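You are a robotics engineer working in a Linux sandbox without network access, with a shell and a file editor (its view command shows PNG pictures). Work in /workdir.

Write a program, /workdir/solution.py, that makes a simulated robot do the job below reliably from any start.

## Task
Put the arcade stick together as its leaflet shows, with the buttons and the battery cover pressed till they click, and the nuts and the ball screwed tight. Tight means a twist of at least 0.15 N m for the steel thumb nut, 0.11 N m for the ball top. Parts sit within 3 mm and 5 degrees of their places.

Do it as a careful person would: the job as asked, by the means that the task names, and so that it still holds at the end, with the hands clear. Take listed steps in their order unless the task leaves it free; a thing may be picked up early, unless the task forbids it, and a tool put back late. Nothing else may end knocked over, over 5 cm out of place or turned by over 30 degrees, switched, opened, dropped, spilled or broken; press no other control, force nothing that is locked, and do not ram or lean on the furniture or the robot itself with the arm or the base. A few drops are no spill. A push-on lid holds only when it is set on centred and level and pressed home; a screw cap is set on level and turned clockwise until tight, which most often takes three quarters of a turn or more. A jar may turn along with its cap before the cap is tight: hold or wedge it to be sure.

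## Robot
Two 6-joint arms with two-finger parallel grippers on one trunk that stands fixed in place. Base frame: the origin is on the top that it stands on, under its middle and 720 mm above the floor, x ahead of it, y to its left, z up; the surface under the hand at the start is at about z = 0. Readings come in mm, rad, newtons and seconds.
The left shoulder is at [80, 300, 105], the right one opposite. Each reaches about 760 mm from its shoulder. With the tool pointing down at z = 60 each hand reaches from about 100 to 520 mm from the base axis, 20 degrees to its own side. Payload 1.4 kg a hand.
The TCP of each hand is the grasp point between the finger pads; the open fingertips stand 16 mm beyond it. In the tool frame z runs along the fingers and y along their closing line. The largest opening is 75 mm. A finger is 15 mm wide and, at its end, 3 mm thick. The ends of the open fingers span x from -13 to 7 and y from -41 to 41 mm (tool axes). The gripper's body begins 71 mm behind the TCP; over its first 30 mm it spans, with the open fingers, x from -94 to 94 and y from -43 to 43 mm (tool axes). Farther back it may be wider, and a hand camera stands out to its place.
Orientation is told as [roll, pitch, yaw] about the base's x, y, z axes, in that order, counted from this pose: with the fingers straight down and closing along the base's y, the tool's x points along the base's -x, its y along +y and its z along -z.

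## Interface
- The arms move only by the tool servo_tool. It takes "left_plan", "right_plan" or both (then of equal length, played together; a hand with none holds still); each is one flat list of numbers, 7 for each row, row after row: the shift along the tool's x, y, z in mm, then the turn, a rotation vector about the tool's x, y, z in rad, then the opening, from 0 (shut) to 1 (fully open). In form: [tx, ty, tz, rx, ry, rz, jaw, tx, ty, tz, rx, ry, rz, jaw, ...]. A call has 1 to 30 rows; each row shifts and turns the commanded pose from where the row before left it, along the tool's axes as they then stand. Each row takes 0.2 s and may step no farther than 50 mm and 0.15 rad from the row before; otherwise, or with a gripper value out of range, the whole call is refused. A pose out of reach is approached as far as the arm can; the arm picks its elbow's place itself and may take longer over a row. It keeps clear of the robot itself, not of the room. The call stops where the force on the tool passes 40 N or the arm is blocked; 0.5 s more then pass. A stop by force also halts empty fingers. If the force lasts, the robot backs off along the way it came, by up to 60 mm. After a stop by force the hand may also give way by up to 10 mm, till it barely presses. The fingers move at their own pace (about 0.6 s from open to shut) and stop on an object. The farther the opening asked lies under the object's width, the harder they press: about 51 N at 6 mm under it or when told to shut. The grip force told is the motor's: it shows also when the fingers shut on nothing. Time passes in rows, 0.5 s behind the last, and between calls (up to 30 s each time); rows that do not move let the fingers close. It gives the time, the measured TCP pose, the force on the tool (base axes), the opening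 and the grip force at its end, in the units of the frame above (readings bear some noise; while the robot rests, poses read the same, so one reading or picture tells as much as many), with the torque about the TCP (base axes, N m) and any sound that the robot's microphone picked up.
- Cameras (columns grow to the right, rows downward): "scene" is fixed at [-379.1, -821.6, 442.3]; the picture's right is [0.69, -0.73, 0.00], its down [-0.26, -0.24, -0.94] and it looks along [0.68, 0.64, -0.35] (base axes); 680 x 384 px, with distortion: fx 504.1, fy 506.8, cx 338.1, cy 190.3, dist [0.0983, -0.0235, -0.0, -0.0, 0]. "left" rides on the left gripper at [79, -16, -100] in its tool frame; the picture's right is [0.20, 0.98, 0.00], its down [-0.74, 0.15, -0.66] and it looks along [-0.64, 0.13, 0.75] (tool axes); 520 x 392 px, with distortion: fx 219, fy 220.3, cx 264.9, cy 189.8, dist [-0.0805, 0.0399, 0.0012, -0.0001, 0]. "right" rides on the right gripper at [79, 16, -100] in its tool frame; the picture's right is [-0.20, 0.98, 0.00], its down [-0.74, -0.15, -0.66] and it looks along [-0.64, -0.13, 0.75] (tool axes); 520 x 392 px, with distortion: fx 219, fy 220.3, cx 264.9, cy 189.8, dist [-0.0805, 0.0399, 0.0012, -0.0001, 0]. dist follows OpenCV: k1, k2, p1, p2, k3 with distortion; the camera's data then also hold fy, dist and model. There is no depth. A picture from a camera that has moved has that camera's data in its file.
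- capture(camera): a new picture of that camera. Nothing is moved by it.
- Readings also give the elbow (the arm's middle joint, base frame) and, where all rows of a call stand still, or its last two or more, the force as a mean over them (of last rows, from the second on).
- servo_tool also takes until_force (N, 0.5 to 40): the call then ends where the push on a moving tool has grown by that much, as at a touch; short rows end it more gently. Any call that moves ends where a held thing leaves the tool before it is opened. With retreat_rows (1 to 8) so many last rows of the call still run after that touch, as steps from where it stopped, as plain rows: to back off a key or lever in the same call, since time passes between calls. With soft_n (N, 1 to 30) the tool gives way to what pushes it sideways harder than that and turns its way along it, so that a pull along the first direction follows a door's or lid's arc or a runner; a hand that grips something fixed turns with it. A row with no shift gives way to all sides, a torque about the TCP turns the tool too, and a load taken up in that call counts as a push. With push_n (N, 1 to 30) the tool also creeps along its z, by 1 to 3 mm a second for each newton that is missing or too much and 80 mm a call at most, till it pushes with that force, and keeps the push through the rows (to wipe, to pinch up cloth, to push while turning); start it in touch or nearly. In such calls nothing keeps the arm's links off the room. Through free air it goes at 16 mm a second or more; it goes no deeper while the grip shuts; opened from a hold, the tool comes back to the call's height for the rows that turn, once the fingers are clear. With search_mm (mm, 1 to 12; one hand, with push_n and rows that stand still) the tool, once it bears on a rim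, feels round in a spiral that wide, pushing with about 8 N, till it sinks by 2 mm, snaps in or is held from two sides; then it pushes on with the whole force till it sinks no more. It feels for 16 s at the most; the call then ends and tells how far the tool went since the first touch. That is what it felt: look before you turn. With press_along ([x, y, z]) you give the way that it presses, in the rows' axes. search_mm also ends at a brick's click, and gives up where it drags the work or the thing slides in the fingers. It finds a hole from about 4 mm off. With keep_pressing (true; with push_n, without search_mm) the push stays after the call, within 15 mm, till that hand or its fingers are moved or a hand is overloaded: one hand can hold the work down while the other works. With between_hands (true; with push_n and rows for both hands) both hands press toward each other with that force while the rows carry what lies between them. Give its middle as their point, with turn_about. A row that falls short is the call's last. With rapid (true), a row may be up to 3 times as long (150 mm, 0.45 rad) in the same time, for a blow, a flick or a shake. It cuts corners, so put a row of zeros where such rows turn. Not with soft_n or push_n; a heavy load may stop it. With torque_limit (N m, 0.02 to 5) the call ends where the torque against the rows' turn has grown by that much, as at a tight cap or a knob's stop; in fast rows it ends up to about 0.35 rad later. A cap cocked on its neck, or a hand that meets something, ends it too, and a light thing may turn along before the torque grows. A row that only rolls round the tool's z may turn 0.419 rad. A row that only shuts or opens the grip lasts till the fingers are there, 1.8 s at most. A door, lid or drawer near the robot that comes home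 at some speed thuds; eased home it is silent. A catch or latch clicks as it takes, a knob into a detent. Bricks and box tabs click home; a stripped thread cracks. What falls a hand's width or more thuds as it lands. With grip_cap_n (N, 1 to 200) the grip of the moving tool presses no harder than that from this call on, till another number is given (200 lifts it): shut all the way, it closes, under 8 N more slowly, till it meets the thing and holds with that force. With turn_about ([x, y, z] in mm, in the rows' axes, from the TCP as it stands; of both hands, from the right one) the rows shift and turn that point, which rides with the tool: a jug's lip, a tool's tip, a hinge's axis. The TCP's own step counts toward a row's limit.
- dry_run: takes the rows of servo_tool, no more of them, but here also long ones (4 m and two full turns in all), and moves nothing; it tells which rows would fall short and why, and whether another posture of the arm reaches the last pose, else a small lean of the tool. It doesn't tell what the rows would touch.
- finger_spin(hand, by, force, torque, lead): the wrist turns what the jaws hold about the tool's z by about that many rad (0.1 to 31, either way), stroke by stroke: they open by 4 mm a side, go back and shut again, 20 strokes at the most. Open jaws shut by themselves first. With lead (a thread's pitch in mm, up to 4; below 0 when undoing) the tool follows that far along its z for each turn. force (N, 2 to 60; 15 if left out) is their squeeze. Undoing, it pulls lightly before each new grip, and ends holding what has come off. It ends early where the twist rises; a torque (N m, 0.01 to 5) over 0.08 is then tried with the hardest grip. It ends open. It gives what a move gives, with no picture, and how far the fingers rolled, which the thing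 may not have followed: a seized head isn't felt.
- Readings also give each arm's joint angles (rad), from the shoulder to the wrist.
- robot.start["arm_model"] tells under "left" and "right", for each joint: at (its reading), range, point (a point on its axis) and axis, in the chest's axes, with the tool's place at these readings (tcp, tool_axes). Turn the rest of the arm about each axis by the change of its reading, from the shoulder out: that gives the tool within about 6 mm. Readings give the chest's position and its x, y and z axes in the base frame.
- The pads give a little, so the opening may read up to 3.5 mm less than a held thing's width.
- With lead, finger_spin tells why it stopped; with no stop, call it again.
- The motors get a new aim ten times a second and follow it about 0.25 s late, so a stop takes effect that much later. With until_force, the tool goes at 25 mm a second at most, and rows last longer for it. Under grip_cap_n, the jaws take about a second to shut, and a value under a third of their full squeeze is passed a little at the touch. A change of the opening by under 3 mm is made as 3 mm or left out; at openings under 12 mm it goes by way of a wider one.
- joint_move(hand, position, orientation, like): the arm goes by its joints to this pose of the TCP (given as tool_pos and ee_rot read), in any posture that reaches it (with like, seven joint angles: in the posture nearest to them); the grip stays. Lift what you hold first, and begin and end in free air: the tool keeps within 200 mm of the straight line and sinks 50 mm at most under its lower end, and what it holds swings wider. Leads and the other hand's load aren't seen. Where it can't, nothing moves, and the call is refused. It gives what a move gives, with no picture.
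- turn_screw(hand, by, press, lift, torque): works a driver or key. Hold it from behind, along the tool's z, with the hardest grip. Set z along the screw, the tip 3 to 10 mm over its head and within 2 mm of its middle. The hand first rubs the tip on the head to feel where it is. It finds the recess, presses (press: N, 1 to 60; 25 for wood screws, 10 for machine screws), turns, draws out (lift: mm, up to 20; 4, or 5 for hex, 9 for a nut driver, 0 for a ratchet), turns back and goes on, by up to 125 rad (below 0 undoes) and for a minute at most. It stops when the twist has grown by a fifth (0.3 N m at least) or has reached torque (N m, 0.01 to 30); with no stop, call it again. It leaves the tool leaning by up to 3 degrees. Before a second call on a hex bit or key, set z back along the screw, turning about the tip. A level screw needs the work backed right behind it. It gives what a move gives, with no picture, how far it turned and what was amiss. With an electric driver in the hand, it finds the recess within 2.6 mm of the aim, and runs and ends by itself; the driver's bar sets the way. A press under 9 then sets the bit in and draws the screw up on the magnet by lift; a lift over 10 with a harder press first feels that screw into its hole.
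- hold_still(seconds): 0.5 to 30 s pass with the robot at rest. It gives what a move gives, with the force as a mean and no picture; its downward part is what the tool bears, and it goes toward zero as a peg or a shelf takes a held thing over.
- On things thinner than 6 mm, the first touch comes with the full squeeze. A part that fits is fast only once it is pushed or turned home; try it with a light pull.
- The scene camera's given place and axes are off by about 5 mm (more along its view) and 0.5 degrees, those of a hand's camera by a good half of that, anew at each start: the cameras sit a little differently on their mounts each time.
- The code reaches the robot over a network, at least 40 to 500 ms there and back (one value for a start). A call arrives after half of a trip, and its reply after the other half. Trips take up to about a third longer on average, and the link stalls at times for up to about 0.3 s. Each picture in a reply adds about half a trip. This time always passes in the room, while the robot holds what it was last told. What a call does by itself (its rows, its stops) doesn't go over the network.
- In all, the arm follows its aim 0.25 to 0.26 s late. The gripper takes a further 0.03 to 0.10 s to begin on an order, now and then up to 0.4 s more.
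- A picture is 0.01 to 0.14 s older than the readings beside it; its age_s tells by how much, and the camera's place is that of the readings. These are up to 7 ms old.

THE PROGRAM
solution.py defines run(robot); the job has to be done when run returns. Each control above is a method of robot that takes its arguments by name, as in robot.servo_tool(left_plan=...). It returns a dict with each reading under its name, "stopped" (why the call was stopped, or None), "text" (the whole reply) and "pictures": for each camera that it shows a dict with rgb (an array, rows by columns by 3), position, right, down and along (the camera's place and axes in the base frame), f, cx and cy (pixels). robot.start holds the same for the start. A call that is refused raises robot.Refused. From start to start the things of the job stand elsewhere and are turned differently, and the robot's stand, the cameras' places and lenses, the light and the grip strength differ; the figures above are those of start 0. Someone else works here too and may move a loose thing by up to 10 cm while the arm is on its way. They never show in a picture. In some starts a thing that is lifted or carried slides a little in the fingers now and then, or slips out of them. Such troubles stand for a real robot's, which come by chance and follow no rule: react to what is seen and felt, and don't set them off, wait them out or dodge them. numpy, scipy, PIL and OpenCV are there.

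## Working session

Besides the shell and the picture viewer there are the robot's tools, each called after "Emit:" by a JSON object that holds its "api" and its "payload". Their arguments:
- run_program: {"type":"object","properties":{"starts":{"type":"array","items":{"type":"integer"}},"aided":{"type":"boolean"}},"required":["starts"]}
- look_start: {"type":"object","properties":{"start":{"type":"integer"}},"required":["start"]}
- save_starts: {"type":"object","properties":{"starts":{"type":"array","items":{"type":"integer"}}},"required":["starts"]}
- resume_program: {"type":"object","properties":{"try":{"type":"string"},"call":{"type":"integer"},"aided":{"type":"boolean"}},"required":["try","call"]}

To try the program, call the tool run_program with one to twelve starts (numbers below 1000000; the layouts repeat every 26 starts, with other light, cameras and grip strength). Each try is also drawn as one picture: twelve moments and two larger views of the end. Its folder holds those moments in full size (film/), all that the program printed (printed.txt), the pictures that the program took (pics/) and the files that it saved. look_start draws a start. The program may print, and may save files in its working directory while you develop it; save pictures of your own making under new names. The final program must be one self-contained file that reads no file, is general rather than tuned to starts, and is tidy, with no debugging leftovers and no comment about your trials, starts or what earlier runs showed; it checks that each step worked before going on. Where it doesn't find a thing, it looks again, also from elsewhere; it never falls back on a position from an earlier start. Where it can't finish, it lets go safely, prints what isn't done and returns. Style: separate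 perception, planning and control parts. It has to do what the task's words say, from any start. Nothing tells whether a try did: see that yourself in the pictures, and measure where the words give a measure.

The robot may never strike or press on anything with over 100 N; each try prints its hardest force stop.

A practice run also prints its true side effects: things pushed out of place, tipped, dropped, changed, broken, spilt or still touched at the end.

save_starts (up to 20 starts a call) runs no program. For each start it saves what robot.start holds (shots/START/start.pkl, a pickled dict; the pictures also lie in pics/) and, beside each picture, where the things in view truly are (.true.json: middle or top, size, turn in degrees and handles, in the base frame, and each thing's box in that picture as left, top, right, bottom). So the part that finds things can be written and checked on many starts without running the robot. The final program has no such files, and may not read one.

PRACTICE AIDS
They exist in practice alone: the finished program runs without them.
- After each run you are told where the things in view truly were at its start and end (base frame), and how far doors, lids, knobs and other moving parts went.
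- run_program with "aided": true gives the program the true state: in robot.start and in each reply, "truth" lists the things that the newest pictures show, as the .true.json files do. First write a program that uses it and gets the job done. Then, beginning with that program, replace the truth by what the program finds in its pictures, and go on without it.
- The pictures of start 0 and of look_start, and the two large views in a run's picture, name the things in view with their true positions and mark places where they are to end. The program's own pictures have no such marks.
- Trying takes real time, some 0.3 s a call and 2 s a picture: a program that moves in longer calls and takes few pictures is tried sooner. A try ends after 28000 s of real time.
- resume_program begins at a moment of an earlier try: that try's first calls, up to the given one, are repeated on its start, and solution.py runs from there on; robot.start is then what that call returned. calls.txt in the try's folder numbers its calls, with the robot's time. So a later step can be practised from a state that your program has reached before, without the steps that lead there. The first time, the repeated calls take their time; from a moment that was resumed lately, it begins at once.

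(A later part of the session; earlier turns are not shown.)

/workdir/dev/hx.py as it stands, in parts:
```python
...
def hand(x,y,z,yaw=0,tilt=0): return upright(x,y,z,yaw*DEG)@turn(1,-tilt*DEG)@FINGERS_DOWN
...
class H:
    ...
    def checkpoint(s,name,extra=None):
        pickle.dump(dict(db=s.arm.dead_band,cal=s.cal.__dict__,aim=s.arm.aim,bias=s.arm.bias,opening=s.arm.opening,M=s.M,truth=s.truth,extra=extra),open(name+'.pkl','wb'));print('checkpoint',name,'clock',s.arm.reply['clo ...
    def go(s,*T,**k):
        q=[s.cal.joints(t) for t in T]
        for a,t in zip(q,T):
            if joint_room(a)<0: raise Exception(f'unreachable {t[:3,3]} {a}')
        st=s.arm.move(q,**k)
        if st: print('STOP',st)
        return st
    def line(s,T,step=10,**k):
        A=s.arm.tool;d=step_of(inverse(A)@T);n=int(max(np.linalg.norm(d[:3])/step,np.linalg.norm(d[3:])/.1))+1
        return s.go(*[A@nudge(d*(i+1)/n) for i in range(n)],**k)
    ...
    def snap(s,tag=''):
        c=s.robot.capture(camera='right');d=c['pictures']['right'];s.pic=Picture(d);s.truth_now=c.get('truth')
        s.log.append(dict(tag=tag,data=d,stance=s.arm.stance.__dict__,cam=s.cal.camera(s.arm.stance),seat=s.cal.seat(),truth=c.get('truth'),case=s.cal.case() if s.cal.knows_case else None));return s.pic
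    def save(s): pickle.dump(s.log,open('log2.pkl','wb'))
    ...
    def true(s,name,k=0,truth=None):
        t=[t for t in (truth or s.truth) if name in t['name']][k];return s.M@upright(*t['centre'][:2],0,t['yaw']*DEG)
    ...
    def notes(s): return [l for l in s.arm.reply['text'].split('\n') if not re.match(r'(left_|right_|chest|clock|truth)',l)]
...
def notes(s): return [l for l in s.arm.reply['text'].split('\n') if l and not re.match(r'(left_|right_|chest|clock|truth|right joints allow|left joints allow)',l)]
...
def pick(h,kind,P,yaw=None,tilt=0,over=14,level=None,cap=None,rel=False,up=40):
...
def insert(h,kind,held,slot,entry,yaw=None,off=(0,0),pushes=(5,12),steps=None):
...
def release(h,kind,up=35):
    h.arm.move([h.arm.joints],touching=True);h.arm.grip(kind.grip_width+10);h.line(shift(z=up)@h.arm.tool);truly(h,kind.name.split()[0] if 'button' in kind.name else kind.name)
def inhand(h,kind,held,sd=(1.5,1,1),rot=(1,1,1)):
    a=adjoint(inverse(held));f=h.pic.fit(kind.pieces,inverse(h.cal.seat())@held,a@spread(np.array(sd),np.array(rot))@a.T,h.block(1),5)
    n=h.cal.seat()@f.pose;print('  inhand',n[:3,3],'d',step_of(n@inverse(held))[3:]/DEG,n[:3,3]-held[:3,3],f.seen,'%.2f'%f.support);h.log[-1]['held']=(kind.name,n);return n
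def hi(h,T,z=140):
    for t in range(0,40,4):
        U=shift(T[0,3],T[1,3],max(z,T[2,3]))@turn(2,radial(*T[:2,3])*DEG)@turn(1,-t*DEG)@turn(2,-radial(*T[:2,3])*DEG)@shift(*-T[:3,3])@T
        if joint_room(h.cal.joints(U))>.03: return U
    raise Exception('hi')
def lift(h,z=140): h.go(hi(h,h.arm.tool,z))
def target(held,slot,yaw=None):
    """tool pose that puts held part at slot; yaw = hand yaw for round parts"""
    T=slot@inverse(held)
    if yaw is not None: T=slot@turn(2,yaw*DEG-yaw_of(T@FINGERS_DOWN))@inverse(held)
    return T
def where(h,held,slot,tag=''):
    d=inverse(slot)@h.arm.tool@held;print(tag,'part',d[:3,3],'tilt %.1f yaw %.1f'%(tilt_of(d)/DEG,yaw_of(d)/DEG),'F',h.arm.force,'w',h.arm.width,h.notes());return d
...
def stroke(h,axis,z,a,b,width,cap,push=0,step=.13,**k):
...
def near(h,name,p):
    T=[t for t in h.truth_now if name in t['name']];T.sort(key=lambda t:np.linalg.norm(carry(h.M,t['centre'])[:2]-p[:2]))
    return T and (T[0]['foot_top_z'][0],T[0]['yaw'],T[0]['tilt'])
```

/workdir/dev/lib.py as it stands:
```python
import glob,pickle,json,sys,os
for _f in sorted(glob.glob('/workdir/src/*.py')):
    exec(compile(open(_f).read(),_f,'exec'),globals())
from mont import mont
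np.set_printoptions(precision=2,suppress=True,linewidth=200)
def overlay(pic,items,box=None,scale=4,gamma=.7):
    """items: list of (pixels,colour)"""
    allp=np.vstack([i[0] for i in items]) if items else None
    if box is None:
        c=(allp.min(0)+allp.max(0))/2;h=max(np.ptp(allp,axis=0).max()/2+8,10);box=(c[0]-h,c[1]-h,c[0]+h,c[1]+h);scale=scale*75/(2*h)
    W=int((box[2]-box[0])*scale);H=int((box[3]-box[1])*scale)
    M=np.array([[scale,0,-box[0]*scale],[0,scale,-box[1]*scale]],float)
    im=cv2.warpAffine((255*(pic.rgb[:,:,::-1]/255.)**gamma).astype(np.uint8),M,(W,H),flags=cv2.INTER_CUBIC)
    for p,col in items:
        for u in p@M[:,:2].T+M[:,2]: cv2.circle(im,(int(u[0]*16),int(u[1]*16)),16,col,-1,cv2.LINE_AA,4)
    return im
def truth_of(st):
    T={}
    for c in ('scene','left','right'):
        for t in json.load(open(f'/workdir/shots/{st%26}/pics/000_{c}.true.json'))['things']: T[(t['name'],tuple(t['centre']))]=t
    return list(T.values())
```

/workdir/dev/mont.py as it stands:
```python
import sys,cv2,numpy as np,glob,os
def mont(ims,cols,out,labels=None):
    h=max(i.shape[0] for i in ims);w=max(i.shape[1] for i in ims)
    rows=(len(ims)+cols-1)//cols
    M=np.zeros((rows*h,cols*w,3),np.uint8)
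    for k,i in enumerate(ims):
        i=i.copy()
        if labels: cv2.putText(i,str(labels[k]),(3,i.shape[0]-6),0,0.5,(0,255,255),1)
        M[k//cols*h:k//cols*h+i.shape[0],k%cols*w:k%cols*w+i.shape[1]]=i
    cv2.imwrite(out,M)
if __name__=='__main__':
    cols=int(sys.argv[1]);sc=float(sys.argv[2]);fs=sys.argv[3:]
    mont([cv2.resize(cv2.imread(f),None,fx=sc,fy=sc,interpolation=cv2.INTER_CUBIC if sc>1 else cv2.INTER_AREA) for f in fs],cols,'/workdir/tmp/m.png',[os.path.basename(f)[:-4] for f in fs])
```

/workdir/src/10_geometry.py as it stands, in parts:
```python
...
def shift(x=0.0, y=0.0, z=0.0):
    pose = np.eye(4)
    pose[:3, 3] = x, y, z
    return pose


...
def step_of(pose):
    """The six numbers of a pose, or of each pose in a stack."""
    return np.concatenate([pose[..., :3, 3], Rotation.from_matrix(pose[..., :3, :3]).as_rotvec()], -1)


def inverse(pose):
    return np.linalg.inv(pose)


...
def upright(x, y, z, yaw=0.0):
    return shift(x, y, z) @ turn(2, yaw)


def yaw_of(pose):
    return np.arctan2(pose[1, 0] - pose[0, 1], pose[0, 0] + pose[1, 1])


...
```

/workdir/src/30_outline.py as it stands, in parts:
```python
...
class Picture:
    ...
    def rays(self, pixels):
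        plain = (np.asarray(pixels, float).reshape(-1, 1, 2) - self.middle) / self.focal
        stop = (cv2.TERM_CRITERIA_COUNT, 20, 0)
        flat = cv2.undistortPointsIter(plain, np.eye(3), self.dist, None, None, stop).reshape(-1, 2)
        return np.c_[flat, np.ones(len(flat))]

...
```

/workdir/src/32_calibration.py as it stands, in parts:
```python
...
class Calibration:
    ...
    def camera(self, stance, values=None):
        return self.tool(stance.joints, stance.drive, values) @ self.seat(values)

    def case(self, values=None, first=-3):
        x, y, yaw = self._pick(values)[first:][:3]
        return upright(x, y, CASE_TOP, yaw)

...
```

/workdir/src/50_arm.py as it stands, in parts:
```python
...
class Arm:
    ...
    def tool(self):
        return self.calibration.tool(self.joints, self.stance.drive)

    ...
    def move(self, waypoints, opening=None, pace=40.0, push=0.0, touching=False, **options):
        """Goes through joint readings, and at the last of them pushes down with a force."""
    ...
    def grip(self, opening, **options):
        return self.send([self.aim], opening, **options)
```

```bash
cd /workdir; ls runs/020_start3/pics | head -30; ls runs/020_start3/film; python - <<'E'
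import sys;sys.path.insert(0,'dev')
from lib import *
L=pickle.load(open('runs/020_start3/log2.pkl','rb'))
ims=[]
for k in (0,11,15,16,18,19):
    im=L[k]['data']['rgb'][60:300,120:420,::-1]
    ims.append(cv2.resize((255*(im/255.)**.7).astype(np.uint8),None,fx=2,fy=2,interpolation=cv2.INTER_CUBIC))
mont(ims,3,'tmp/m.png')
for t in L[-1]['truth']: print(t)
E
```

```text
081_right.json
081_right.png
092_right.json
092_right.png
100_right.json
100_right.png
108_right.json
108_right.png
116_right.json
116_right.png
123_right.json
123_right.png
131_right.json
131_right.png
138_right.json
138_right.png
146_right.json
146_right.png
153_right.json
153_right.png
160_right.json
160_right.png
167_right.json
167_right.png
174_right.json
174_right.png
181_right.json
181_right.png
188_right.json
188_right.png
00_78s.png
01_94s.png
02_118s.png
03_133s.png
04_149s.png
05_167s.png
06_205s.png
07_238s.png
08_270s.png
09_302s.png
10_354s.png
11_378s.png
{'name': 'arcade stick case', 'centre': [272.0, -206.0, 32.0], 'size': [270.0, 176.0, 64.0], 'yaw': -99.0, 'tilt': 0, 'foot_top_z': [0.0, 65.0]}
{'name': 'joystick unit', 'centre': [278.0, -118.0, 62.0], 'size': [52.0, 116.0, 76.0], 'yaw': 81.0, 'tilt': 0, 'foot_top_z': [24.0, 100.0]}
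{'name': 'shaft sleeve', 'centre': [224.0, -13.0, 17.0], 'size': [18.0, 18.0, 33.0], 'yaw': -78.0, 'tilt': 0, 'foot_top_z': [0.0, 33.0]}
{'name': 'dust washer', 'centre': [107.0, -83.0, 6.0], 'size': [42.0, 40.0, 11.0], 'yaw': -61.0, 'tilt': 0, 'foot_top_z': [0.0, 11.0]}
{'name': 'battery pack', 'centre': [132.0, -405.0, 17.0], 'size': [54.0, 30.0, 33.0], 'yaw': -74.0, 'tilt': 0, 'foot_top_z': [0.0, 33.0]}
{'name': 'battery cover', 'centre': [213.0, -453.0, 7.0], 'size': [62.0, 38.0, 14.0], 'yaw': -104.0, 'tilt': 0, 'foot_top_z': [0.0, 14.0]}
{'name': 'white arcade button', 'centre': [288.0, -505.0, 14.0], 'size': [28.0, 28.0, 28.0], 'yaw': -122.0, 'tilt': 0, 'foot_top_z': [0.0, 29.0]}
{'name': 'white arcade button', 'centre': [443.0, -414.0, 14.0], 'size': [28.0, 28.0, 28.0], 'yaw': -52.0, 'tilt': 0, 'foot_top_z': [0.0, 29.0]}
{'name': 'red arcade button', 'centre': [288.0, -392.0, 14.0], 'size': [34.0, 34.0, 28.0], 'yaw': -95.0, 'tilt': 0, 'foot_top_z': [0.0, 29.0]}
{'name': 'yellow arcade button', 'centre': [360.0, -451.0, 14.0], 'size': [34.0, 34.0, 28.0], 'yaw': -94.0, 'tilt': 0, 'foot_top_z': [0.0, 29.0]}
{'name': 'green arcade button', 'centre': [359.0, -388.0, 14.0], 'size': [34.0, 34.0, 28.0], 'yaw': -89.0, 'tilt': 0, 'foot_top_z': [0.0, 29.0]}
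{'name': 'blue arcade button', 'centre': [297.0, -447.0, 14.0], 'size': [34.0, 34.0, 28.0], 'yaw': -105.0, 'tilt': 0, 'foot_top_z': [0.0, 29.0]}
{'name': 'orange arcade button', 'centre': [427.0, -332.0, 14.0], 'size': [34.0, 34.0, 28.0], 'yaw': -104.0, 'tilt': 0, 'foot_top_z': [0.0, 29.0]}
{'name': 'purple arcade button', 'centre': [450.0, -476.0, 14.0], 'size': [34.0, 34.0, 28.0], 'yaw': -81.0, 'tilt': 0, 'foot_top_z': [0.0, 29.0]}
{'name': 'steel thumb nut', 'centre': [321.0, -125.0, 58.0], 'size': [23.0, 23.0, 9.0], 'yaw': 53.0, 'tilt': 0, 'foot_top_z': [54.0, 63.0]}
{'name': 'steel thumb nut', 'centre': [289.0, 62.0, 5.0], 'size': [23.0, 23.0, 9.0], 'yaw': -74.0, 'tilt': 0, 'foot_top_z': [0.0, 9.0]}
```

View /workdir/tmp/m.png

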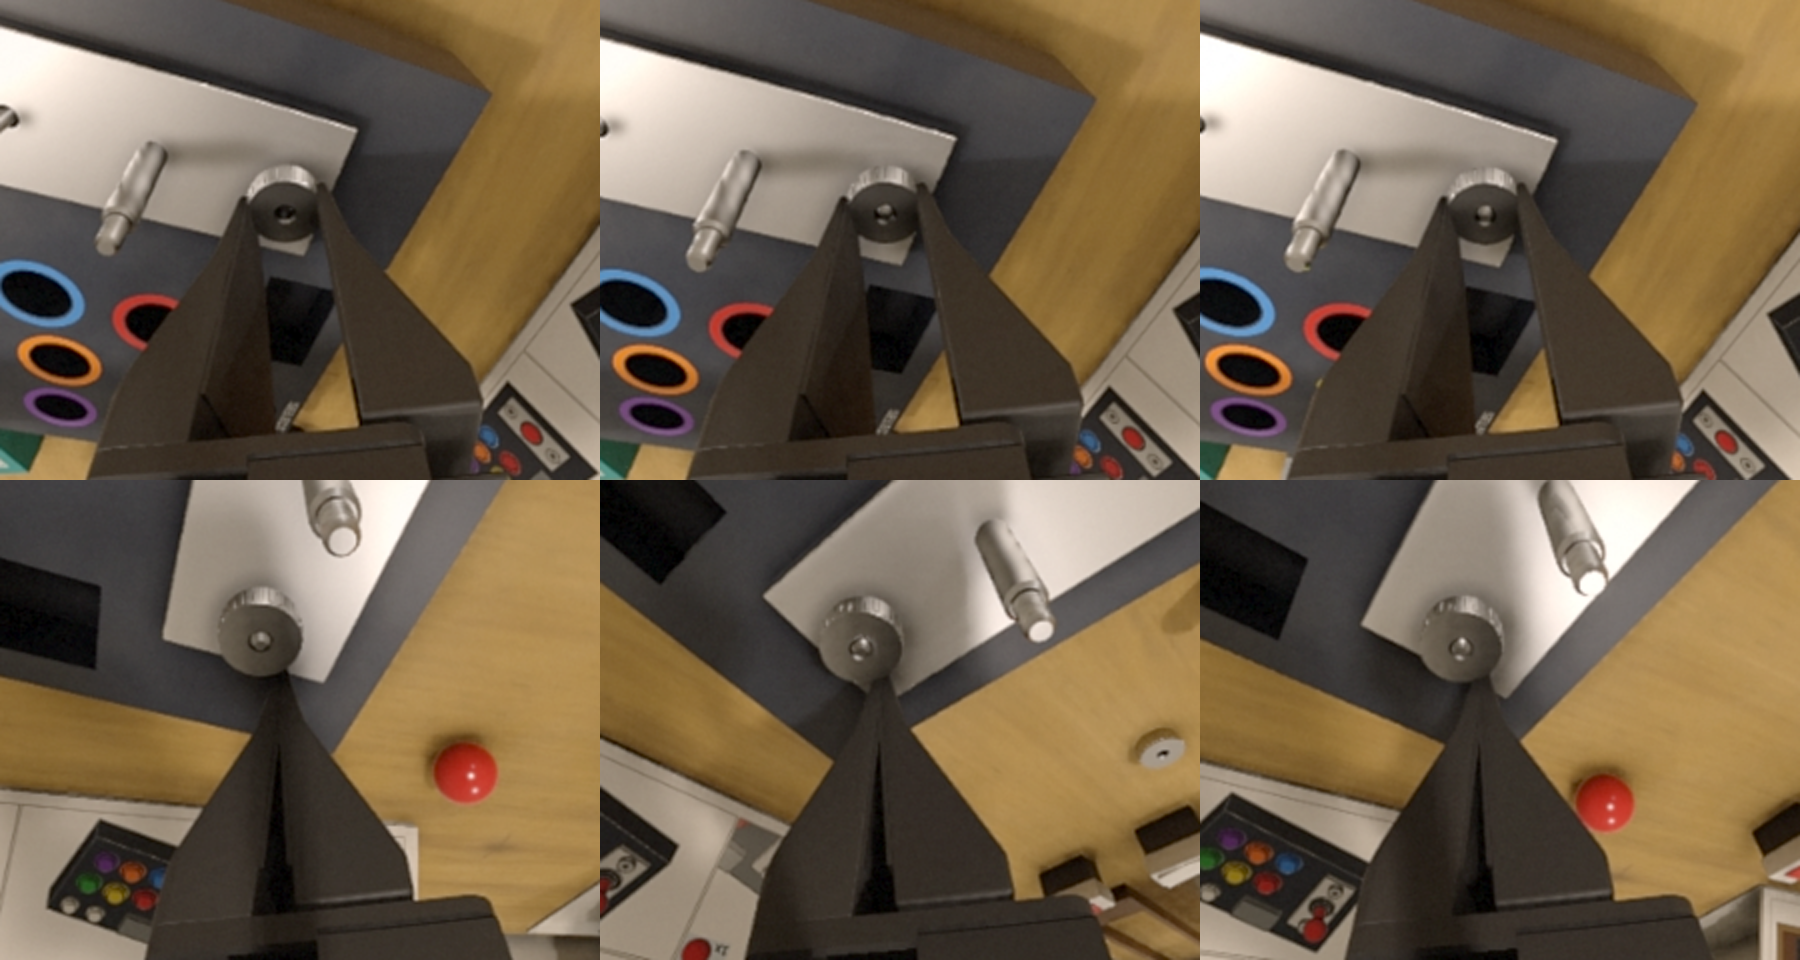

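```bash
cd /workdir; cat > solution.py <<'E'
import sys
sys.path.insert(0,'/workdir/dev')
from hx import *
def run(robot):
    h=H(robot,'/workdir/runs/018_start3/c2.pkl');arm=h.arm;held=h.extra
    np.set_printoptions(precision=1)
    try:
        C=h.cal.case();slot=C@shift(*STUDS[1],6);p=slot[:3,3]
        for f in (4,8): arm.move([arm.joints],push=f)
        arm.move([arm.joints],touching=True);z=59.;cap=8;tight=0
        for k in range(12):
            s=stroke(h,p,z+2.0,120,-70,23,cap);n=near(h,'nut',p);z=max(54,z-.5)
        print(k,n,s)
        h.checkpoint('c3')
        G=lambda ya,dz=0:hand(p[0],p[1],54+1.5+FINGER_TIP+dz,ya)
        for rnd in range(6):
            arm.grip(33);now=yaw_of(arm.tool@FINGERS_DOWN)/DEG
            h.go(*[G(y,1) for y in np.linspace(now,60,int(abs(60-now)/7)+2)[1:]]);h.go(G(60),pace=3);h.go(G(60),pace=3)
            arm.grip(0,grip_cap_n=200);out=[]
            for y in np.arange(60,11,-6.):
                st=h.go(G(y),touching=True);r=arm.reply
                if y%12==0: h.snap('t');n=near(h,'nut',p)
                e=step_of(inverse(G(y))@arm.tool)
                out.append(f"{y:.0f}:{r['right_wrist_torque'][2]:.2f}/{1e3*(arm.aim-arm.bias-arm.joints)[5]:.0f}"+(f"[{n and n[1]:.0f} e{e[0]:.0f},{e[1]:.0f}]" if y%12==0 else '')+(str(h.notes()) if h.notes() else ''))
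                if st: break
            print(rnd,arm.width,' '.join(out))
    finally: h.save()
E
```

```text
(no output)
```

Emit:
{"api": "resume_program", "payload": {"try": "018_start3", "call": 65, "aided": true}}

```text
start 3: the program ran to its end; ended at 366 s after 189 calls; force stops 0; side effects: as nut0 is still touched; picture: runs/021_start3/film.png
truly, at the start (base frame, mm): arcade stick case middle [272.0, -206.0, 32.0], turned -99.0 degrees; joystick unit middle [440.0, -150.0, 38.0], turned 1.0 degrees; shaft sleeve middle [224.0, -13.0, 17.0], turned -78.0 degrees; dust washer middle [107.0, -83.0, 6.0], turned -61.0 degrees; battery pack middle [132.0, -405.0, 17.0], turned -74.0 degrees; battery cover middle [213.0, -453.0, 7.0], turned -104.0 degrees; white arcade button middle [288.0, -505.0, 14.0], turned -122.0 degrees; white arcade button middle [443.0, -414.0, 14.0], turned -52.0 degrees; red arcade button middle [288.0, -392.0, 14.0], turned -95.0 degrees; yellow arcade button middle [360.0, -451.0, 14.0], turned -94.0 degrees; green arcade button middle [359.0, -388.0, 14.0], turned -89.0 degrees; blue arcade button middle [297.0, -447.0, 14.0], turned -105.0 degrees; orange arcade button middle [427.0, -332.0, 14.0], turned -104.0 degrees; purple arcade button middle [450.0, -476.0, 14.0], turned -81.0 degrees; steel thumb nut middle [231.0, 62.0, 5.0], turned -112.0 degrees; steel thumb nut middle [289.0, 62.0, 5.0], turned -74.0 degrees
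truly, at the end (base frame, mm): arcade stick case middle [272.0, -206.0, 32.0], turned -99.0 degrees; joystick unit middle [279.0, -117.0, 62.0], turned 81.0 degrees; shaft sleeve middle [224.0, -13.0, 17.0], turned -78.0 degrees; dust washer middle [107.0, -83.0, 6.0], turned -61.0 degrees; battery pack middle [132.0, -405.0, 17.0], turned -74.0 degrees; battery cover middle [213.0, -453.0, 7.0], turned -104.0 degrees; white arcade button middle [288.0, -505.0, 14.0], turned -122.0 degrees; white arcade button middle [443.0, -414.0, 14.0], turned -52.0 degrees; red arcade button middle [288.0, -392.0, 14.0], turned -95.0 degrees; yellow arcade button middle [360.0, -451.0, 14.0], turned -94.0 degrees; green arcade button middle [359.0, -388.0, 14.0], turned -89.0 degrees; blue arcade button middle [297.0, -447.0, 14.0], turned -105.0 degrees; orange arcade button middle [427.0, -332.0, 14.0], turned -104.0 degrees; purple arcade button middle [450.0, -476.0, 14.0], turned -81.0 degrees; steel thumb nut middle [321.0, -125.0, 58.0], turned 149.0 degrees; steel thumb nut middle [289.0, 62.0, 5.0], turned -74.0 degrees
11 (54.0, -137.0, 0) e0 [ 0.  -1.6  0.5] e [ 1.1 -1.1 -0.1] w (22.1, 5.1) F [2.7 0.6 1.1] Mz 0.07 lag 8 yaw -70 t 267.9 []
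checkpoint c3 clock 267.9
0 20.7 60:0.06/6[-137 e-1,0] 54:0.10/23 48:0.17/24[-148 e-1,-0] 42:0.18/28 36:0.20/32[-160 e-1,-0] 30:0.31/39 24:0.31/48[-171 e-1,0] 18:0.56/57 12:0.51/65[178 e-1,-0]
1 21.6 60:0.11/3[178 e1,0] 54:0.50/67 48:0.64/84[171 e1,-1] 42:0.74/91 36:0.86/98[161 e1,-0] 30:1.02/109 24:0.79/98[156 e2,-0] 18:0.67/76 12:0.43/59[156 e0,0]
2 21.6 60:-0.03/-3[156 e1,-1] 54:0.33/43 48:0.19/32[156 e-1,-0] 42:0.26/39 36:0.72/89[155 e0,0] 30:0.95/111 24:0.94/100[153 e2,-0] 18:0.69/86 12:0.60/64[153 e1,-0]
3 21.6 60:0.07/6[153 e0,-0] 54:0.39/56 48:0.27/46[153 e-1,-0] 42:0.13/34 36:0.47/64[153 e-0,-0] 30:0.92/109 24:0.93/104[152 e1,-0] 18:0.73/88 12:0.59/70[152 e1,0]
4 21.6 60:0.01/-4[151 e-0,1] 54:0.42/58 48:0.33/51[151 e-1,-0] 42:0.15/28 36:0.41/52[151 e-2,-0] 30:0.87/104 24:1.05/112[151 e-3,0] 18:0.83/93 12:0.71/83[150 e-5,0]
5 21.6 60:-0.02/-8[150 e1,-0] 54:0.48/65 48:0.39/49[150 e-0,0] 42:0.26/40 36:0.36/42[150 e-1,0] 30:0.73/94 24:0.95/112[149 e-1,0] 18:0.79/100 12:0.78/82[149 e0,-0]
```

```bash
cd /workdir
grep -n "267\.\|268\." runs/021_start3/calls.txt; ls runs/021_start3; python - <<'E'
import sys;sys.path.insert(0,'dev')
from lib import *
for t in truth_of(3):
    if 'ball' in t['name'] or 'leaf' in t['name']: print(t)
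L=pickle.load(open('runs/021_start3/log2.pkl','rb'))
for l in L:
    for t in l['truth']:
        if 'ball' in t['name']: print(t);break
import collections
print(collections.Counter(t['name'] for s in range(26) for t in truth_of(s)))
E
```

```text
139:139 267.9 s servo_tool
140:140 268.0 s capture
c3.pkl
calls.txt
film
film.png
log2.pkl
pics
printed.txt
solution.py
Counter({'white arcade button': 49, 'steel thumb nut': 47, 'arcade stick case': 26, 'joystick unit': 26, 'red arcade button': 26, 'yellow arcade button': 26, 'blue arcade button': 26, 'orange arcade button': 26, 'purple arcade button': 26, 'shaft sleeve': 25, 'battery cover': 25, 'green arcade button': 25, 'dust washer': 24, 'battery pack': 24, 'ball top': 11, 'cover plate': 2, 'yellow mister bottle': 1, 'switchboard base': 1})
```

```bash
cd /workdir; cat > solution.py <<'E'
import sys
sys.path.insert(0,'/workdir/dev')
from hx import *
def run(robot):
    h=H(robot,'/workdir/runs/021_start3/c3.pkl');arm=h.arm
    np.set_printoptions(precision=1)
    try:
        C=h.cal.case()
        arm.grip(33);h.line(shift(z=50)@arm.tool);lift(h,150)
        h.go(hand(330,-60,150,-90,0),opening=0);pic=h.snap('ball');cam=h.cal.camera(arm.stance)
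        r,g,b=np.moveaxis(pic.image,-1,0);m=((r>2.2*g)&(r>2.2*b)&(r>60)).astype(np.uint8)
        n,lab,st,ce=cv2.connectedComponentsWithStats(m);B=None
        for i in np.argsort(-st[1:,4])[:5]+1:
            ry=pic.rays(ce[i])[0]@cam[:3,:3].T;W=cam[:3,3]+ry*(15-cam[2,3])/ry[2];print(st[i,4],W)
            if B is None and W[1]>-110 and W[0]<520: B=upright(W[0],W[1],0)
        held=pick(h,SLEEVE,h.true('sleeve'),cap=20)
        slot=C@shift(*WELL,8);T=insert(h,SLEEVE,held,slot,46,yaw=60,pushes=(4,))
        release(h,SLEEVE,60)
        held=pick(h,WASHER,h.true('washer'),cap=20)
        T=insert(h,WASHER,held,slot,46,yaw=60,pushes=(4,))
        release(h,WASHER,60)
        h.checkpoint('c4',B)
        held=pick(h,BALL,B,cap=200)
        slot=C@shift(*WELL,44);T=insert(h,BALL,held,slot,10,yaw=130,pushes=(4,8),steps=(8,6,4))
        h.checkpoint('c5',held)
    finally: h.save()
E
```

```text
(no output)
```

Emit:
{"api": "resume_program", "payload": {"try": "021_start3", "call": 140, "aided": true}}

```text
start 3: the program crashed; ended at 272 s after 3 calls; force stops 0; side effects: none; picture: runs/022_start3/film.png
truly, at the start (base frame, mm): arcade stick case middle [272.0, -206.0, 32.0], turned -99.0 degrees; joystick unit middle [440.0, -150.0, 38.0], turned 1.0 degrees; shaft sleeve middle [224.0, -13.0, 17.0], turned -78.0 degrees; dust washer middle [107.0, -83.0, 6.0], turned -61.0 degrees; battery pack middle [132.0, -405.0, 17.0], turned -74.0 degrees; battery cover middle [213.0, -453.0, 7.0], turned -104.0 degrees; white arcade button middle [288.0, -505.0, 14.0], turned -122.0 degrees; white arcade button middle [443.0, -414.0, 14.0], turned -52.0 degrees; red arcade button middle [288.0, -392.0, 14.0], turned -95.0 degrees; yellow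 arcade button middle [360.0, -451.0, 14.0], turned -94.0 degrees; green arcade button middle [359.0, -388.0, 14.0], turned -89.0 degrees; blue arcade button middle [297.0, -447.0, 14.0], turned -105.0 degrees; orange arcade button middle [427.0, -332.0, 14.0], turned -104.0 degrees; purple arcade button middle [450.0, -476.0, 14.0], turned -81.0 degrees; steel thumb nut middle [231.0, 62.0, 5.0], turned -112.0 degrees; steel thumb nut middle [289.0, 62.0, 5.0], turned -74.0 degrees
truly, at the end (base frame, mm): arcade stick case middle [272.0, -206.0, 32.0], turned -99.0 degrees; joystick unit middle [279.0, -117.0, 62.0], turned 81.0 degrees; shaft sleeve middle [224.0, -13.0, 17.0], turned -78.0 degrees; dust washer middle [107.0, -83.0, 6.0], turned -61.0 degrees; battery pack middle [132.0, -405.0, 17.0], turned -74.0 degrees; battery cover middle [213.0, -453.0, 7.0], turned -104.0 degrees; white arcade button middle [288.0, -505.0, 14.0], turned -122.0 degrees; white arcade button middle [443.0, -414.0, 14.0], turned -52.0 degrees; red arcade button middle [288.0, -392.0, 14.0], turned -95.0 degrees; yellow arcade button middle [360.0, -451.0, 14.0], turned -94.0 degrees; green arcade button middle [359.0, -388.0, 14.0], turned -89.0 degrees; blue arcade button middle [297.0, -447.0, 14.0], turned -105.0 degrees; orange arcade button middle [427.0, -332.0, 14.0], turned -104.0 degrees; purple arcade button middle [450.0, -476.0, 14.0], turned -81.0 degrees; steel thumb nut middle [321.0, -125.0, 59.0], turned -137.0 degrees; steel thumb nut middle [289.0, 62.0, 5.0], turned -74.0 degrees
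Traceback (most recent call last):
  File "solution.py", line 10, in run
    h.go(hand(330,-60,150,-90,0),opening=0);pic=h.snap('ball');cam=h.cal.camera(arm.stance)
    ~~~~^^^^^^^^^^^^^^^^^^^^^^^^^^^^^^^^^^^
  File "/workdir/dev/hx.py", line 20, in go
    if joint_room(a)<0: raise Exception(f'unreachable {t[:3,3]} {a}')
                        ^^^^^^^^^^^^^^^^^^^^^^^^^^^^^^^^^^^^^^^^^^^^^
Exception: unreachable [330. -60. 150.] [0.6 0.2 1.4 1.5 1.6 2.2]
```

```bash
cd /workdir; sed -i 's/hand(330,-60,150,-90,0)/hand(330,-60,135,-60,0)/' solution.py
```

```text
(no output)
```

Emit:
{"api": "resume_program", "payload": {"try": "021_start3", "call": 140, "aided": true}}

```text
start 3: the program crashed; ended at 338 s after 68 calls; force stops 0; side effects: none; picture: runs/023_start3/film.png
truly, at the start (base frame, mm): arcade stick case middle [272.0, -206.0, 32.0], turned -99.0 degrees; joystick unit middle [440.0, -150.0, 38.0], turned 1.0 degrees; shaft sleeve middle [224.0, -13.0, 17.0], turned -78.0 degrees; dust washer middle [107.0, -83.0, 6.0], turned -61.0 degrees; battery pack middle [132.0, -405.0, 17.0], turned -74.0 degrees; battery cover middle [213.0, -453.0, 7.0], turned -104.0 degrees; white arcade button middle [288.0, -505.0, 14.0], turned -122.0 degrees; white arcade button middle [443.0, -414.0, 14.0], turned -52.0 degrees; red arcade button middle [288.0, -392.0, 14.0], turned -95.0 degrees; yellow arcade button middle [360.0, -451.0, 14.0], turned -94.0 degrees; green arcade button middle [359.0, -388.0, 14.0], turned -89.0 degrees; blue arcade button middle [297.0, -447.0, 14.0], turned -105.0 degrees; orange arcade button middle [427.0, -332.0, 14.0], turned -104.0 degrees; purple arcade button middle [450.0, -476.0, 14.0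], turned -81.0 degrees; steel thumb nut middle [231.0, 62.0, 5.0], turned -112.0 degrees; steel thumb nut middle [289.0, 62.0, 5.0], turned -74.0 degrees
truly, at the end (base frame, mm): arcade stick case middle [272.0, -206.0, 32.0], turned -99.0 degrees; joystick unit middle [279.0, -117.0, 62.0], turned 81.0 degrees; battery pack middle [132.0, -405.0, 17.0], turned -74.0 degrees; battery cover middle [213.0, -453.0, 7.0], turned -104.0 degrees; white arcade button middle [288.0, -505.0, 14.0], turned -122.0 degrees; white arcade button middle [443.0, -414.0, 14.0], turned -52.0 degrees; red arcade button middle [288.0, -392.0, 14.0], turned -95.0 degrees; yellow arcade button middle [360.0, -451.0, 14.0], turned -94.0 degrees; green arcade button middle [359.0, -388.0, 14.0], turned -89.0 degrees; blue arcade button middle [297.0, -447.0, 14.0], turned -105.0 degrees; orange arcade button middle [427.0, -332.0, 14.0], turned -104.0 degrees; purple arcade button middle [450.0, -476.0, 14.0], turned -81.0 degrees; steel thumb nut middle [321.0, -125.0, 59.0], turned -137.0 degrees; steel thumb nut middle [289.0, 62.0, 5.0], turned -74.0 degrees; ball top middle [416.0, 2.0, 16.0], turned -77.0 degrees; cover plate middle [408.0, 350.0, 7.0], turned -90.0 degrees
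F [0.9 0.6 0.2] w 16.8 []
10 part [1.  1.6 8.8] tilt 0.2 yaw 21.1 F [ 0.2  0.  -0.5] w 16.8 []
5 part [-0.   0.7  5.1] tilt 0.2 yaw 20.9 F [0.3 0.5 1.1] w 16.8 []
0 part [1.  1.6 0.2] tilt 0.3 yaw 21.2 F [0.  0.7 3.2] w 16.8 []
push4 part [0.7 1.4 0.2] tilt 0.3 yaw 21.2 F [-0.9 -0.2  4.4] w 16.8 []
  TRUE shaft sleeve [-87.9  -7.8] [54.0, 87.0] tilt 0 yaw -78.0 case [272.0, -206.0, 32.0]
dust washer seen [-1.4  1.4 -0.4 -0.  -0.   0. ] 155 0.81
  err [ 0.5  0.3  1.5 -0.1  0.4  0.1]
  shut 39.2 15.8 [-3.1 -0.2 14.8] 142 0.71
  inhand [-3.6 -0.3 15.6] d [-0.   0.1  0. ] [-0.4 -0.1  0.8] 147 0.71
over part [ 1.3 -1.2 53. ] tilt 0.7 yaw 21.4 F [-1.1 -1.5  0. ] w 39.2 []
  inhand [-3.5 -0.3 15.6] d [0.1 0.1 0. ] [-0.4 -0.1  0.8] 146 0.64
+3 part [-0.5 -1.1 47.9] tilt 0.2 yaw 21.5 F [0.7 0.7 0.3] w 39.2 []
44 part [-0.1 -0.1 43.2] tilt 0.2 yaw 21.3 F [0.7 1.5 0.7] w 39.2 []
39 part [-0.3 -0.2 39.4] tilt 0.1 yaw 21.4 F [1.  0.7 0.6] w 39.2 []
34 part [ 0.5 -1.2 35. ] tilt 0.3 yaw 21.4 F [0.8 0.2 0.4] w 39.2 []
29 part [ 0.9 -1.1 31.5] tilt 0.3 yaw 21.4 F [1.4 1.4 5. ] w 39.2 []
24 part [ 0.9 -0.8 30.4] tilt 0.2 yaw 21.4 F [2.1 1.6 7.1] w 39.2 []
blocked
push4 part [ 1.  -0.7 30.6] tilt 0.2 yaw 21.3 F [-0.5 -1.2  2.7] w 39.2 []
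  TRUE dust washer [-86.4 -10.6] [142.0, 159.0] tilt 6 yaw -85.0 case [272.0, -206.0, 32.0]
checkpoint c4 clock 333.2
ball top seen [ 1.3 -4.  -0.5  0.   0.   0. ] 59 0.92
Traceback (most recent call last):
  File "solution.py", line 23, in run
    held=pick(h,BALL,B,cap=200)
  File "/workdir/dev/hx.py", line 85, in pick
    h.go(hi(h,G(P,max(top+2,8)),0),opening=min(75,kind.grip_width+over),pace=8);h.line(G(P,4),pace=8);h.go(G(P,0),pace=3);print('  err',step_of(inverse(G(P,0))@arm.tool)/[1,1,1,DEG,DEG,DEG])
                                                                                ~~~~~~^^^^^^^^^^^^^^^
  File "/workdir/dev/hx.py", line 26, in line
    return s.go(*[A@nudge(d*(i+1)/n) for i in range(n)],**k)
           ~~~~^^^^^^^^^^^^^^^^^^^^^^^^^^^^^^^^^^^^^^^^^^^^^
  File "/workdir/dev/hx.py", line 20, in go
    if joint_room(a)<0: raise Exception(f'unreachable {t[:3,3]} {a}')
                        ^^^^^^^^^^^^^^^^^^^^^^^^^^^^^^^^^^^^^^^^^^^^^
Exception: unreachable [420.6   4.3  22.3] [ 0.7  nan  nan  nan  1.6 -0. ]
```

```bash
cd /workdir; head -c 1500 runs/023_start3/printed.txt; python - <<'E'
import sys;sys.path.insert(0,'dev')
from lib import *
L=pickle.load(open('runs/023_start3/log2.pkl','rb'))
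print([(k,l['tag']) for k,l in enumerate(L)])
ims=[]
for k in range(5,14):
    im=L[k]['data']['rgb'][90:270,150:390,::-1]
    ims.append(cv2.resize((255*(im/255.)**.7).astype(np.uint8),None,fx=2.5,fy=2.5,interpolation=cv2.INTER_CUBIC))
mont(ims,3,'tmp/m.png',[l['tag'] for l in L[5:14]])
E
```

```text
1295 [419.3   8.3  15. ]
390 [229.4 -12.6  15. ]
356 [ 273.8 -237.6   15. ]
196 [544.6 -44.9  15. ]
182 [619.7 -97.7  15. ]
shaft sleeve seen [-0.1  0.2 -0.1  0.1  0.  -0. ] 63 0.90
  err [ 0.1 -1.4 -0.4 -0.2  0.3  0.3]
  shut 16.8 17.4 [-0.2 -0.1 25.9] 42 0.64
  inhand [-0.5 -0.2 25.8] d [ 0.2 -1.4 -0. ] [-0.3 -0.1 -0. ] 47 0.85
over part [ 1.3 -1.2 53.9] tilt 0.1 yaw 21.1 F [1.1 0.3 0.4] w 16.8 []
  inhand [-0.5 -0.1 25.9] d [-0.  -1.3 -0. ] [-0.3  0.   0.1] 47 0.91
+3 part [ 0.5  0.4 49.6] tilt 0.2 yaw 21.1 F [ 1.4 -0.4  1.4] w 16.8 []
44 part [ 1.2  0.4 44.5] tilt 0.1 yaw 20.9 F [ 0.1 -0.1  1.5] w 16.8 []
39 part [ 1.8  0.6 39.1] tilt 0.1 yaw 21.2 F [0.3 0.  1.4] w 16.8 []
34 part [ 0.6  0.4 34.9] tilt 0.1 yaw 21.2 F [ 0.7 -0.5  2.3] w 16.8 []
29 part [ 0.7  2.  29.7] tilt 0.1 yaw 21.0 F [-0.5 -0.2  1.2] w 16.8 []
24 part [ 0.1  1.2 22.6] tilt 0.2 yaw 21.0 F [2.  1.9 1.8] w 16.8 []
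20 part [ 0.8  1.8 18.2] tilt 0.2 yaw 21.0 F [0.6 1.3 1. ] w 16.8 []
15 part [ 0.6  1.3 14.5] tilt 0.2 yaw 21.0 F [0.9 0.6 0.2] w 16.8 []
10 part [1.  1.6 8.8] tilt 0.2 yaw 21.1 F [ 0.2  0.  -0.5] w 16.8 []
5 part [-0.   0.7  5.1] tilt 0.2 yaw 20.9 F [0.3 0.5 1.1] w 16.8 []
0 part [1.  1.6 0.2] tilt 0.3 yaw 21.2 F [0.  0.7 3.2] w 16.8 []
push4 part [0.7 1.4 0.2] tilt 0.3 yaw 21.2 F [-0.9 -0.2  4.4] w 16.8 []
  TRUE shaft sleeve [-87.9  -7.8] [54.0, 87.0] tilt 0 yaw -78.0 case [272.0, -206.0, 32.0]
dust washer seen [-1.4  1.4 -0.4 -0.  -0.   0. ] 155 0.81
  err [ 0.5  0.3  1.5 -0.1  0.4  0.1]
  [(0, 'ball'), (1, 'hover shaft sleeve'), (2, 'shut'), (3, 'lifted'), (4, 'over'), (5, 'pressed'), (6, 'truth'), (7, 'hover dust washer'), (8, 'shut'), (9, 'lifted'), (10, 'over'), (11, 'pressed'), (12, 'truth'), (13, 'hover ball top')]
```

View /workdir/tmp/m.png

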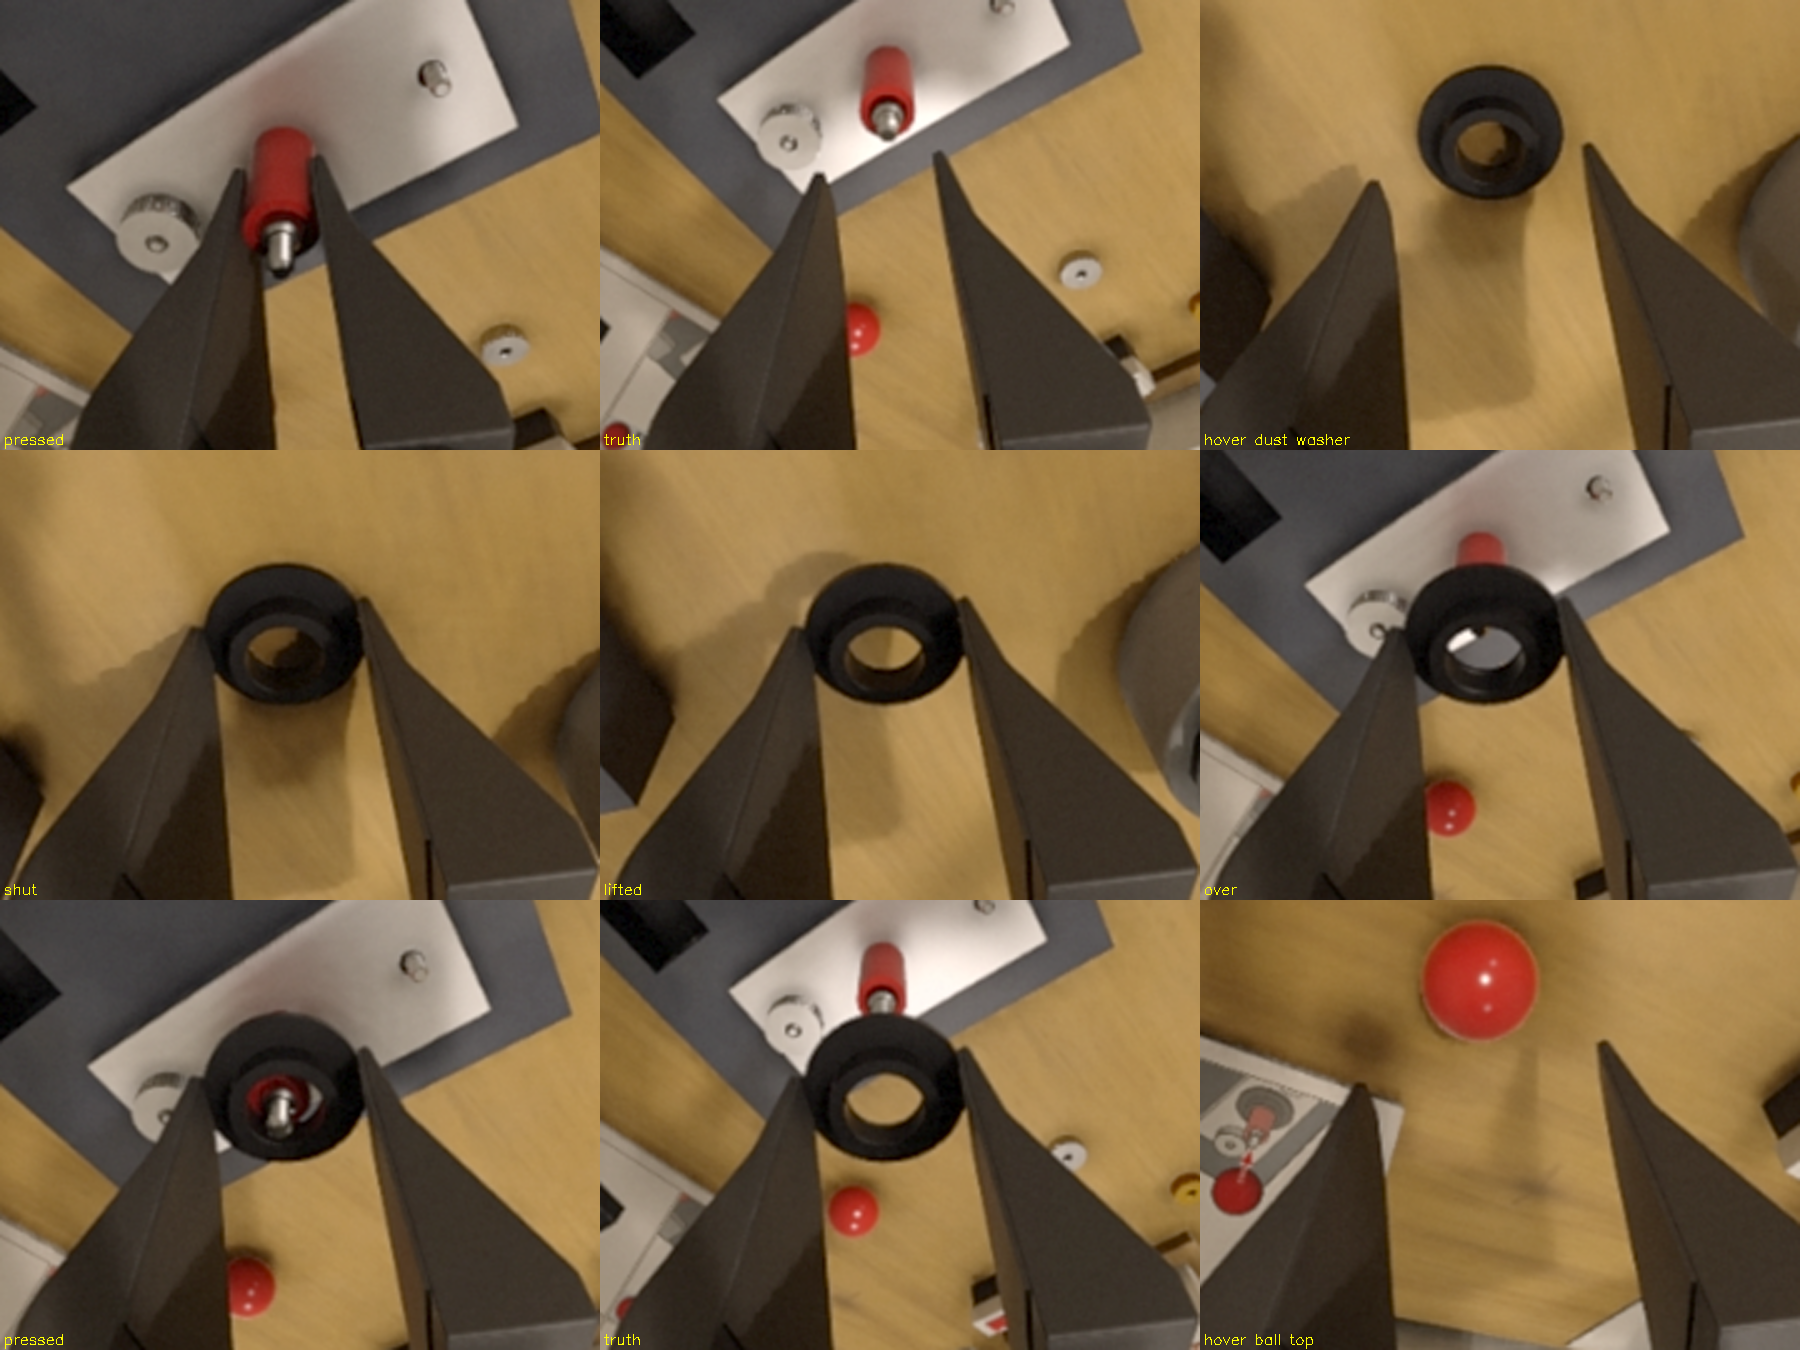

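```bash
cd /workdir; cat >> dev/hx.py <<'E'
def ztell(h,held,slot): return (inverse(slot)@h.arm.tool@held)[:3,3]
def feel(h,held,slot,T,entry,radii=(1.5,2.5,3.5),sink=3,need=3.5,n=12):
    """descend; slide in circles if blocked"""
    for z in (entry+10,entry+6,entry+2,entry-2,entry-need-2): h.go(shift(z=z)@T,pace=3,touching=z<entry+3)
    d=ztell(h,held,slot);out=f'{d} F{h.arm.force[2]:.0f}'
    for r in radii:
        if d[2]<entry-need: return True,out
        h.go(*[shift(r*np.cos(a),r*np.sin(a),d[2]-sink)@T for a in np.arange(n+1)*2*np.pi/n],touching=True)
        d=ztell(h,held,slot);out+=f' r{r}:{d} F{h.arm.force[2]:.0f}'
    return d[2]<entry-need,out
E
cat > solution.py <<'E'
import sys
sys.path.insert(0,'/workdir/dev')
from hx import *
def run(robot):
    h=H(robot,'/workdir/runs/021_start3/c3.pkl');arm=h.arm
    np.set_printoptions(precision=1)
    try:
        C=h.cal.case();B=upright(420.6,4.3,0)
        arm.grip(33);h.line(shift(z=50)@arm.tool);lift(h,150)
        held=pick(h,SLEEVE,h.true('sleeve'),cap=20)
        slot=C@shift(*WELL,8);T=target(held,slot,60);lift(h,150);h.go(hi(h,T,150),shift(z=64)@T)
        for off in ((2.5,0),(0,2.5),(-3.5,0),(0,0)):
            h.line(shift(z=60)@T);print('sleeve',off,feel(h,held,slot,shift(*off,0)@T,46,need=15))
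        h.line(T,pace=8,touching=True)
        release(h,SLEEVE,60)
        held=pick(h,WASHER,h.true('washer'),cap=30,over=8,level=3.5)
        T=target(held,slot,60);lift(h,150);h.go(hi(h,T,150),shift(z=64)@T)
        for off in ((2.5,0),(0,2.5),(-2.5,0),(0,-2.5),(3.5,0),(0,0),(0,0),(0,0)):
            h.line(shift(z=45)@T);print('washer',off,feel(h,held,slot,shift(*off,0)@T,33,need=5))
        h.snap('w');inhand(h,WASHER,held)
        h.line(T,pace=8,touching=True);where(h,held,slot)
        release(h,WASHER,60)
        h.checkpoint('c4',B)
    finally: h.save()
E
```

```text
(no output)
```

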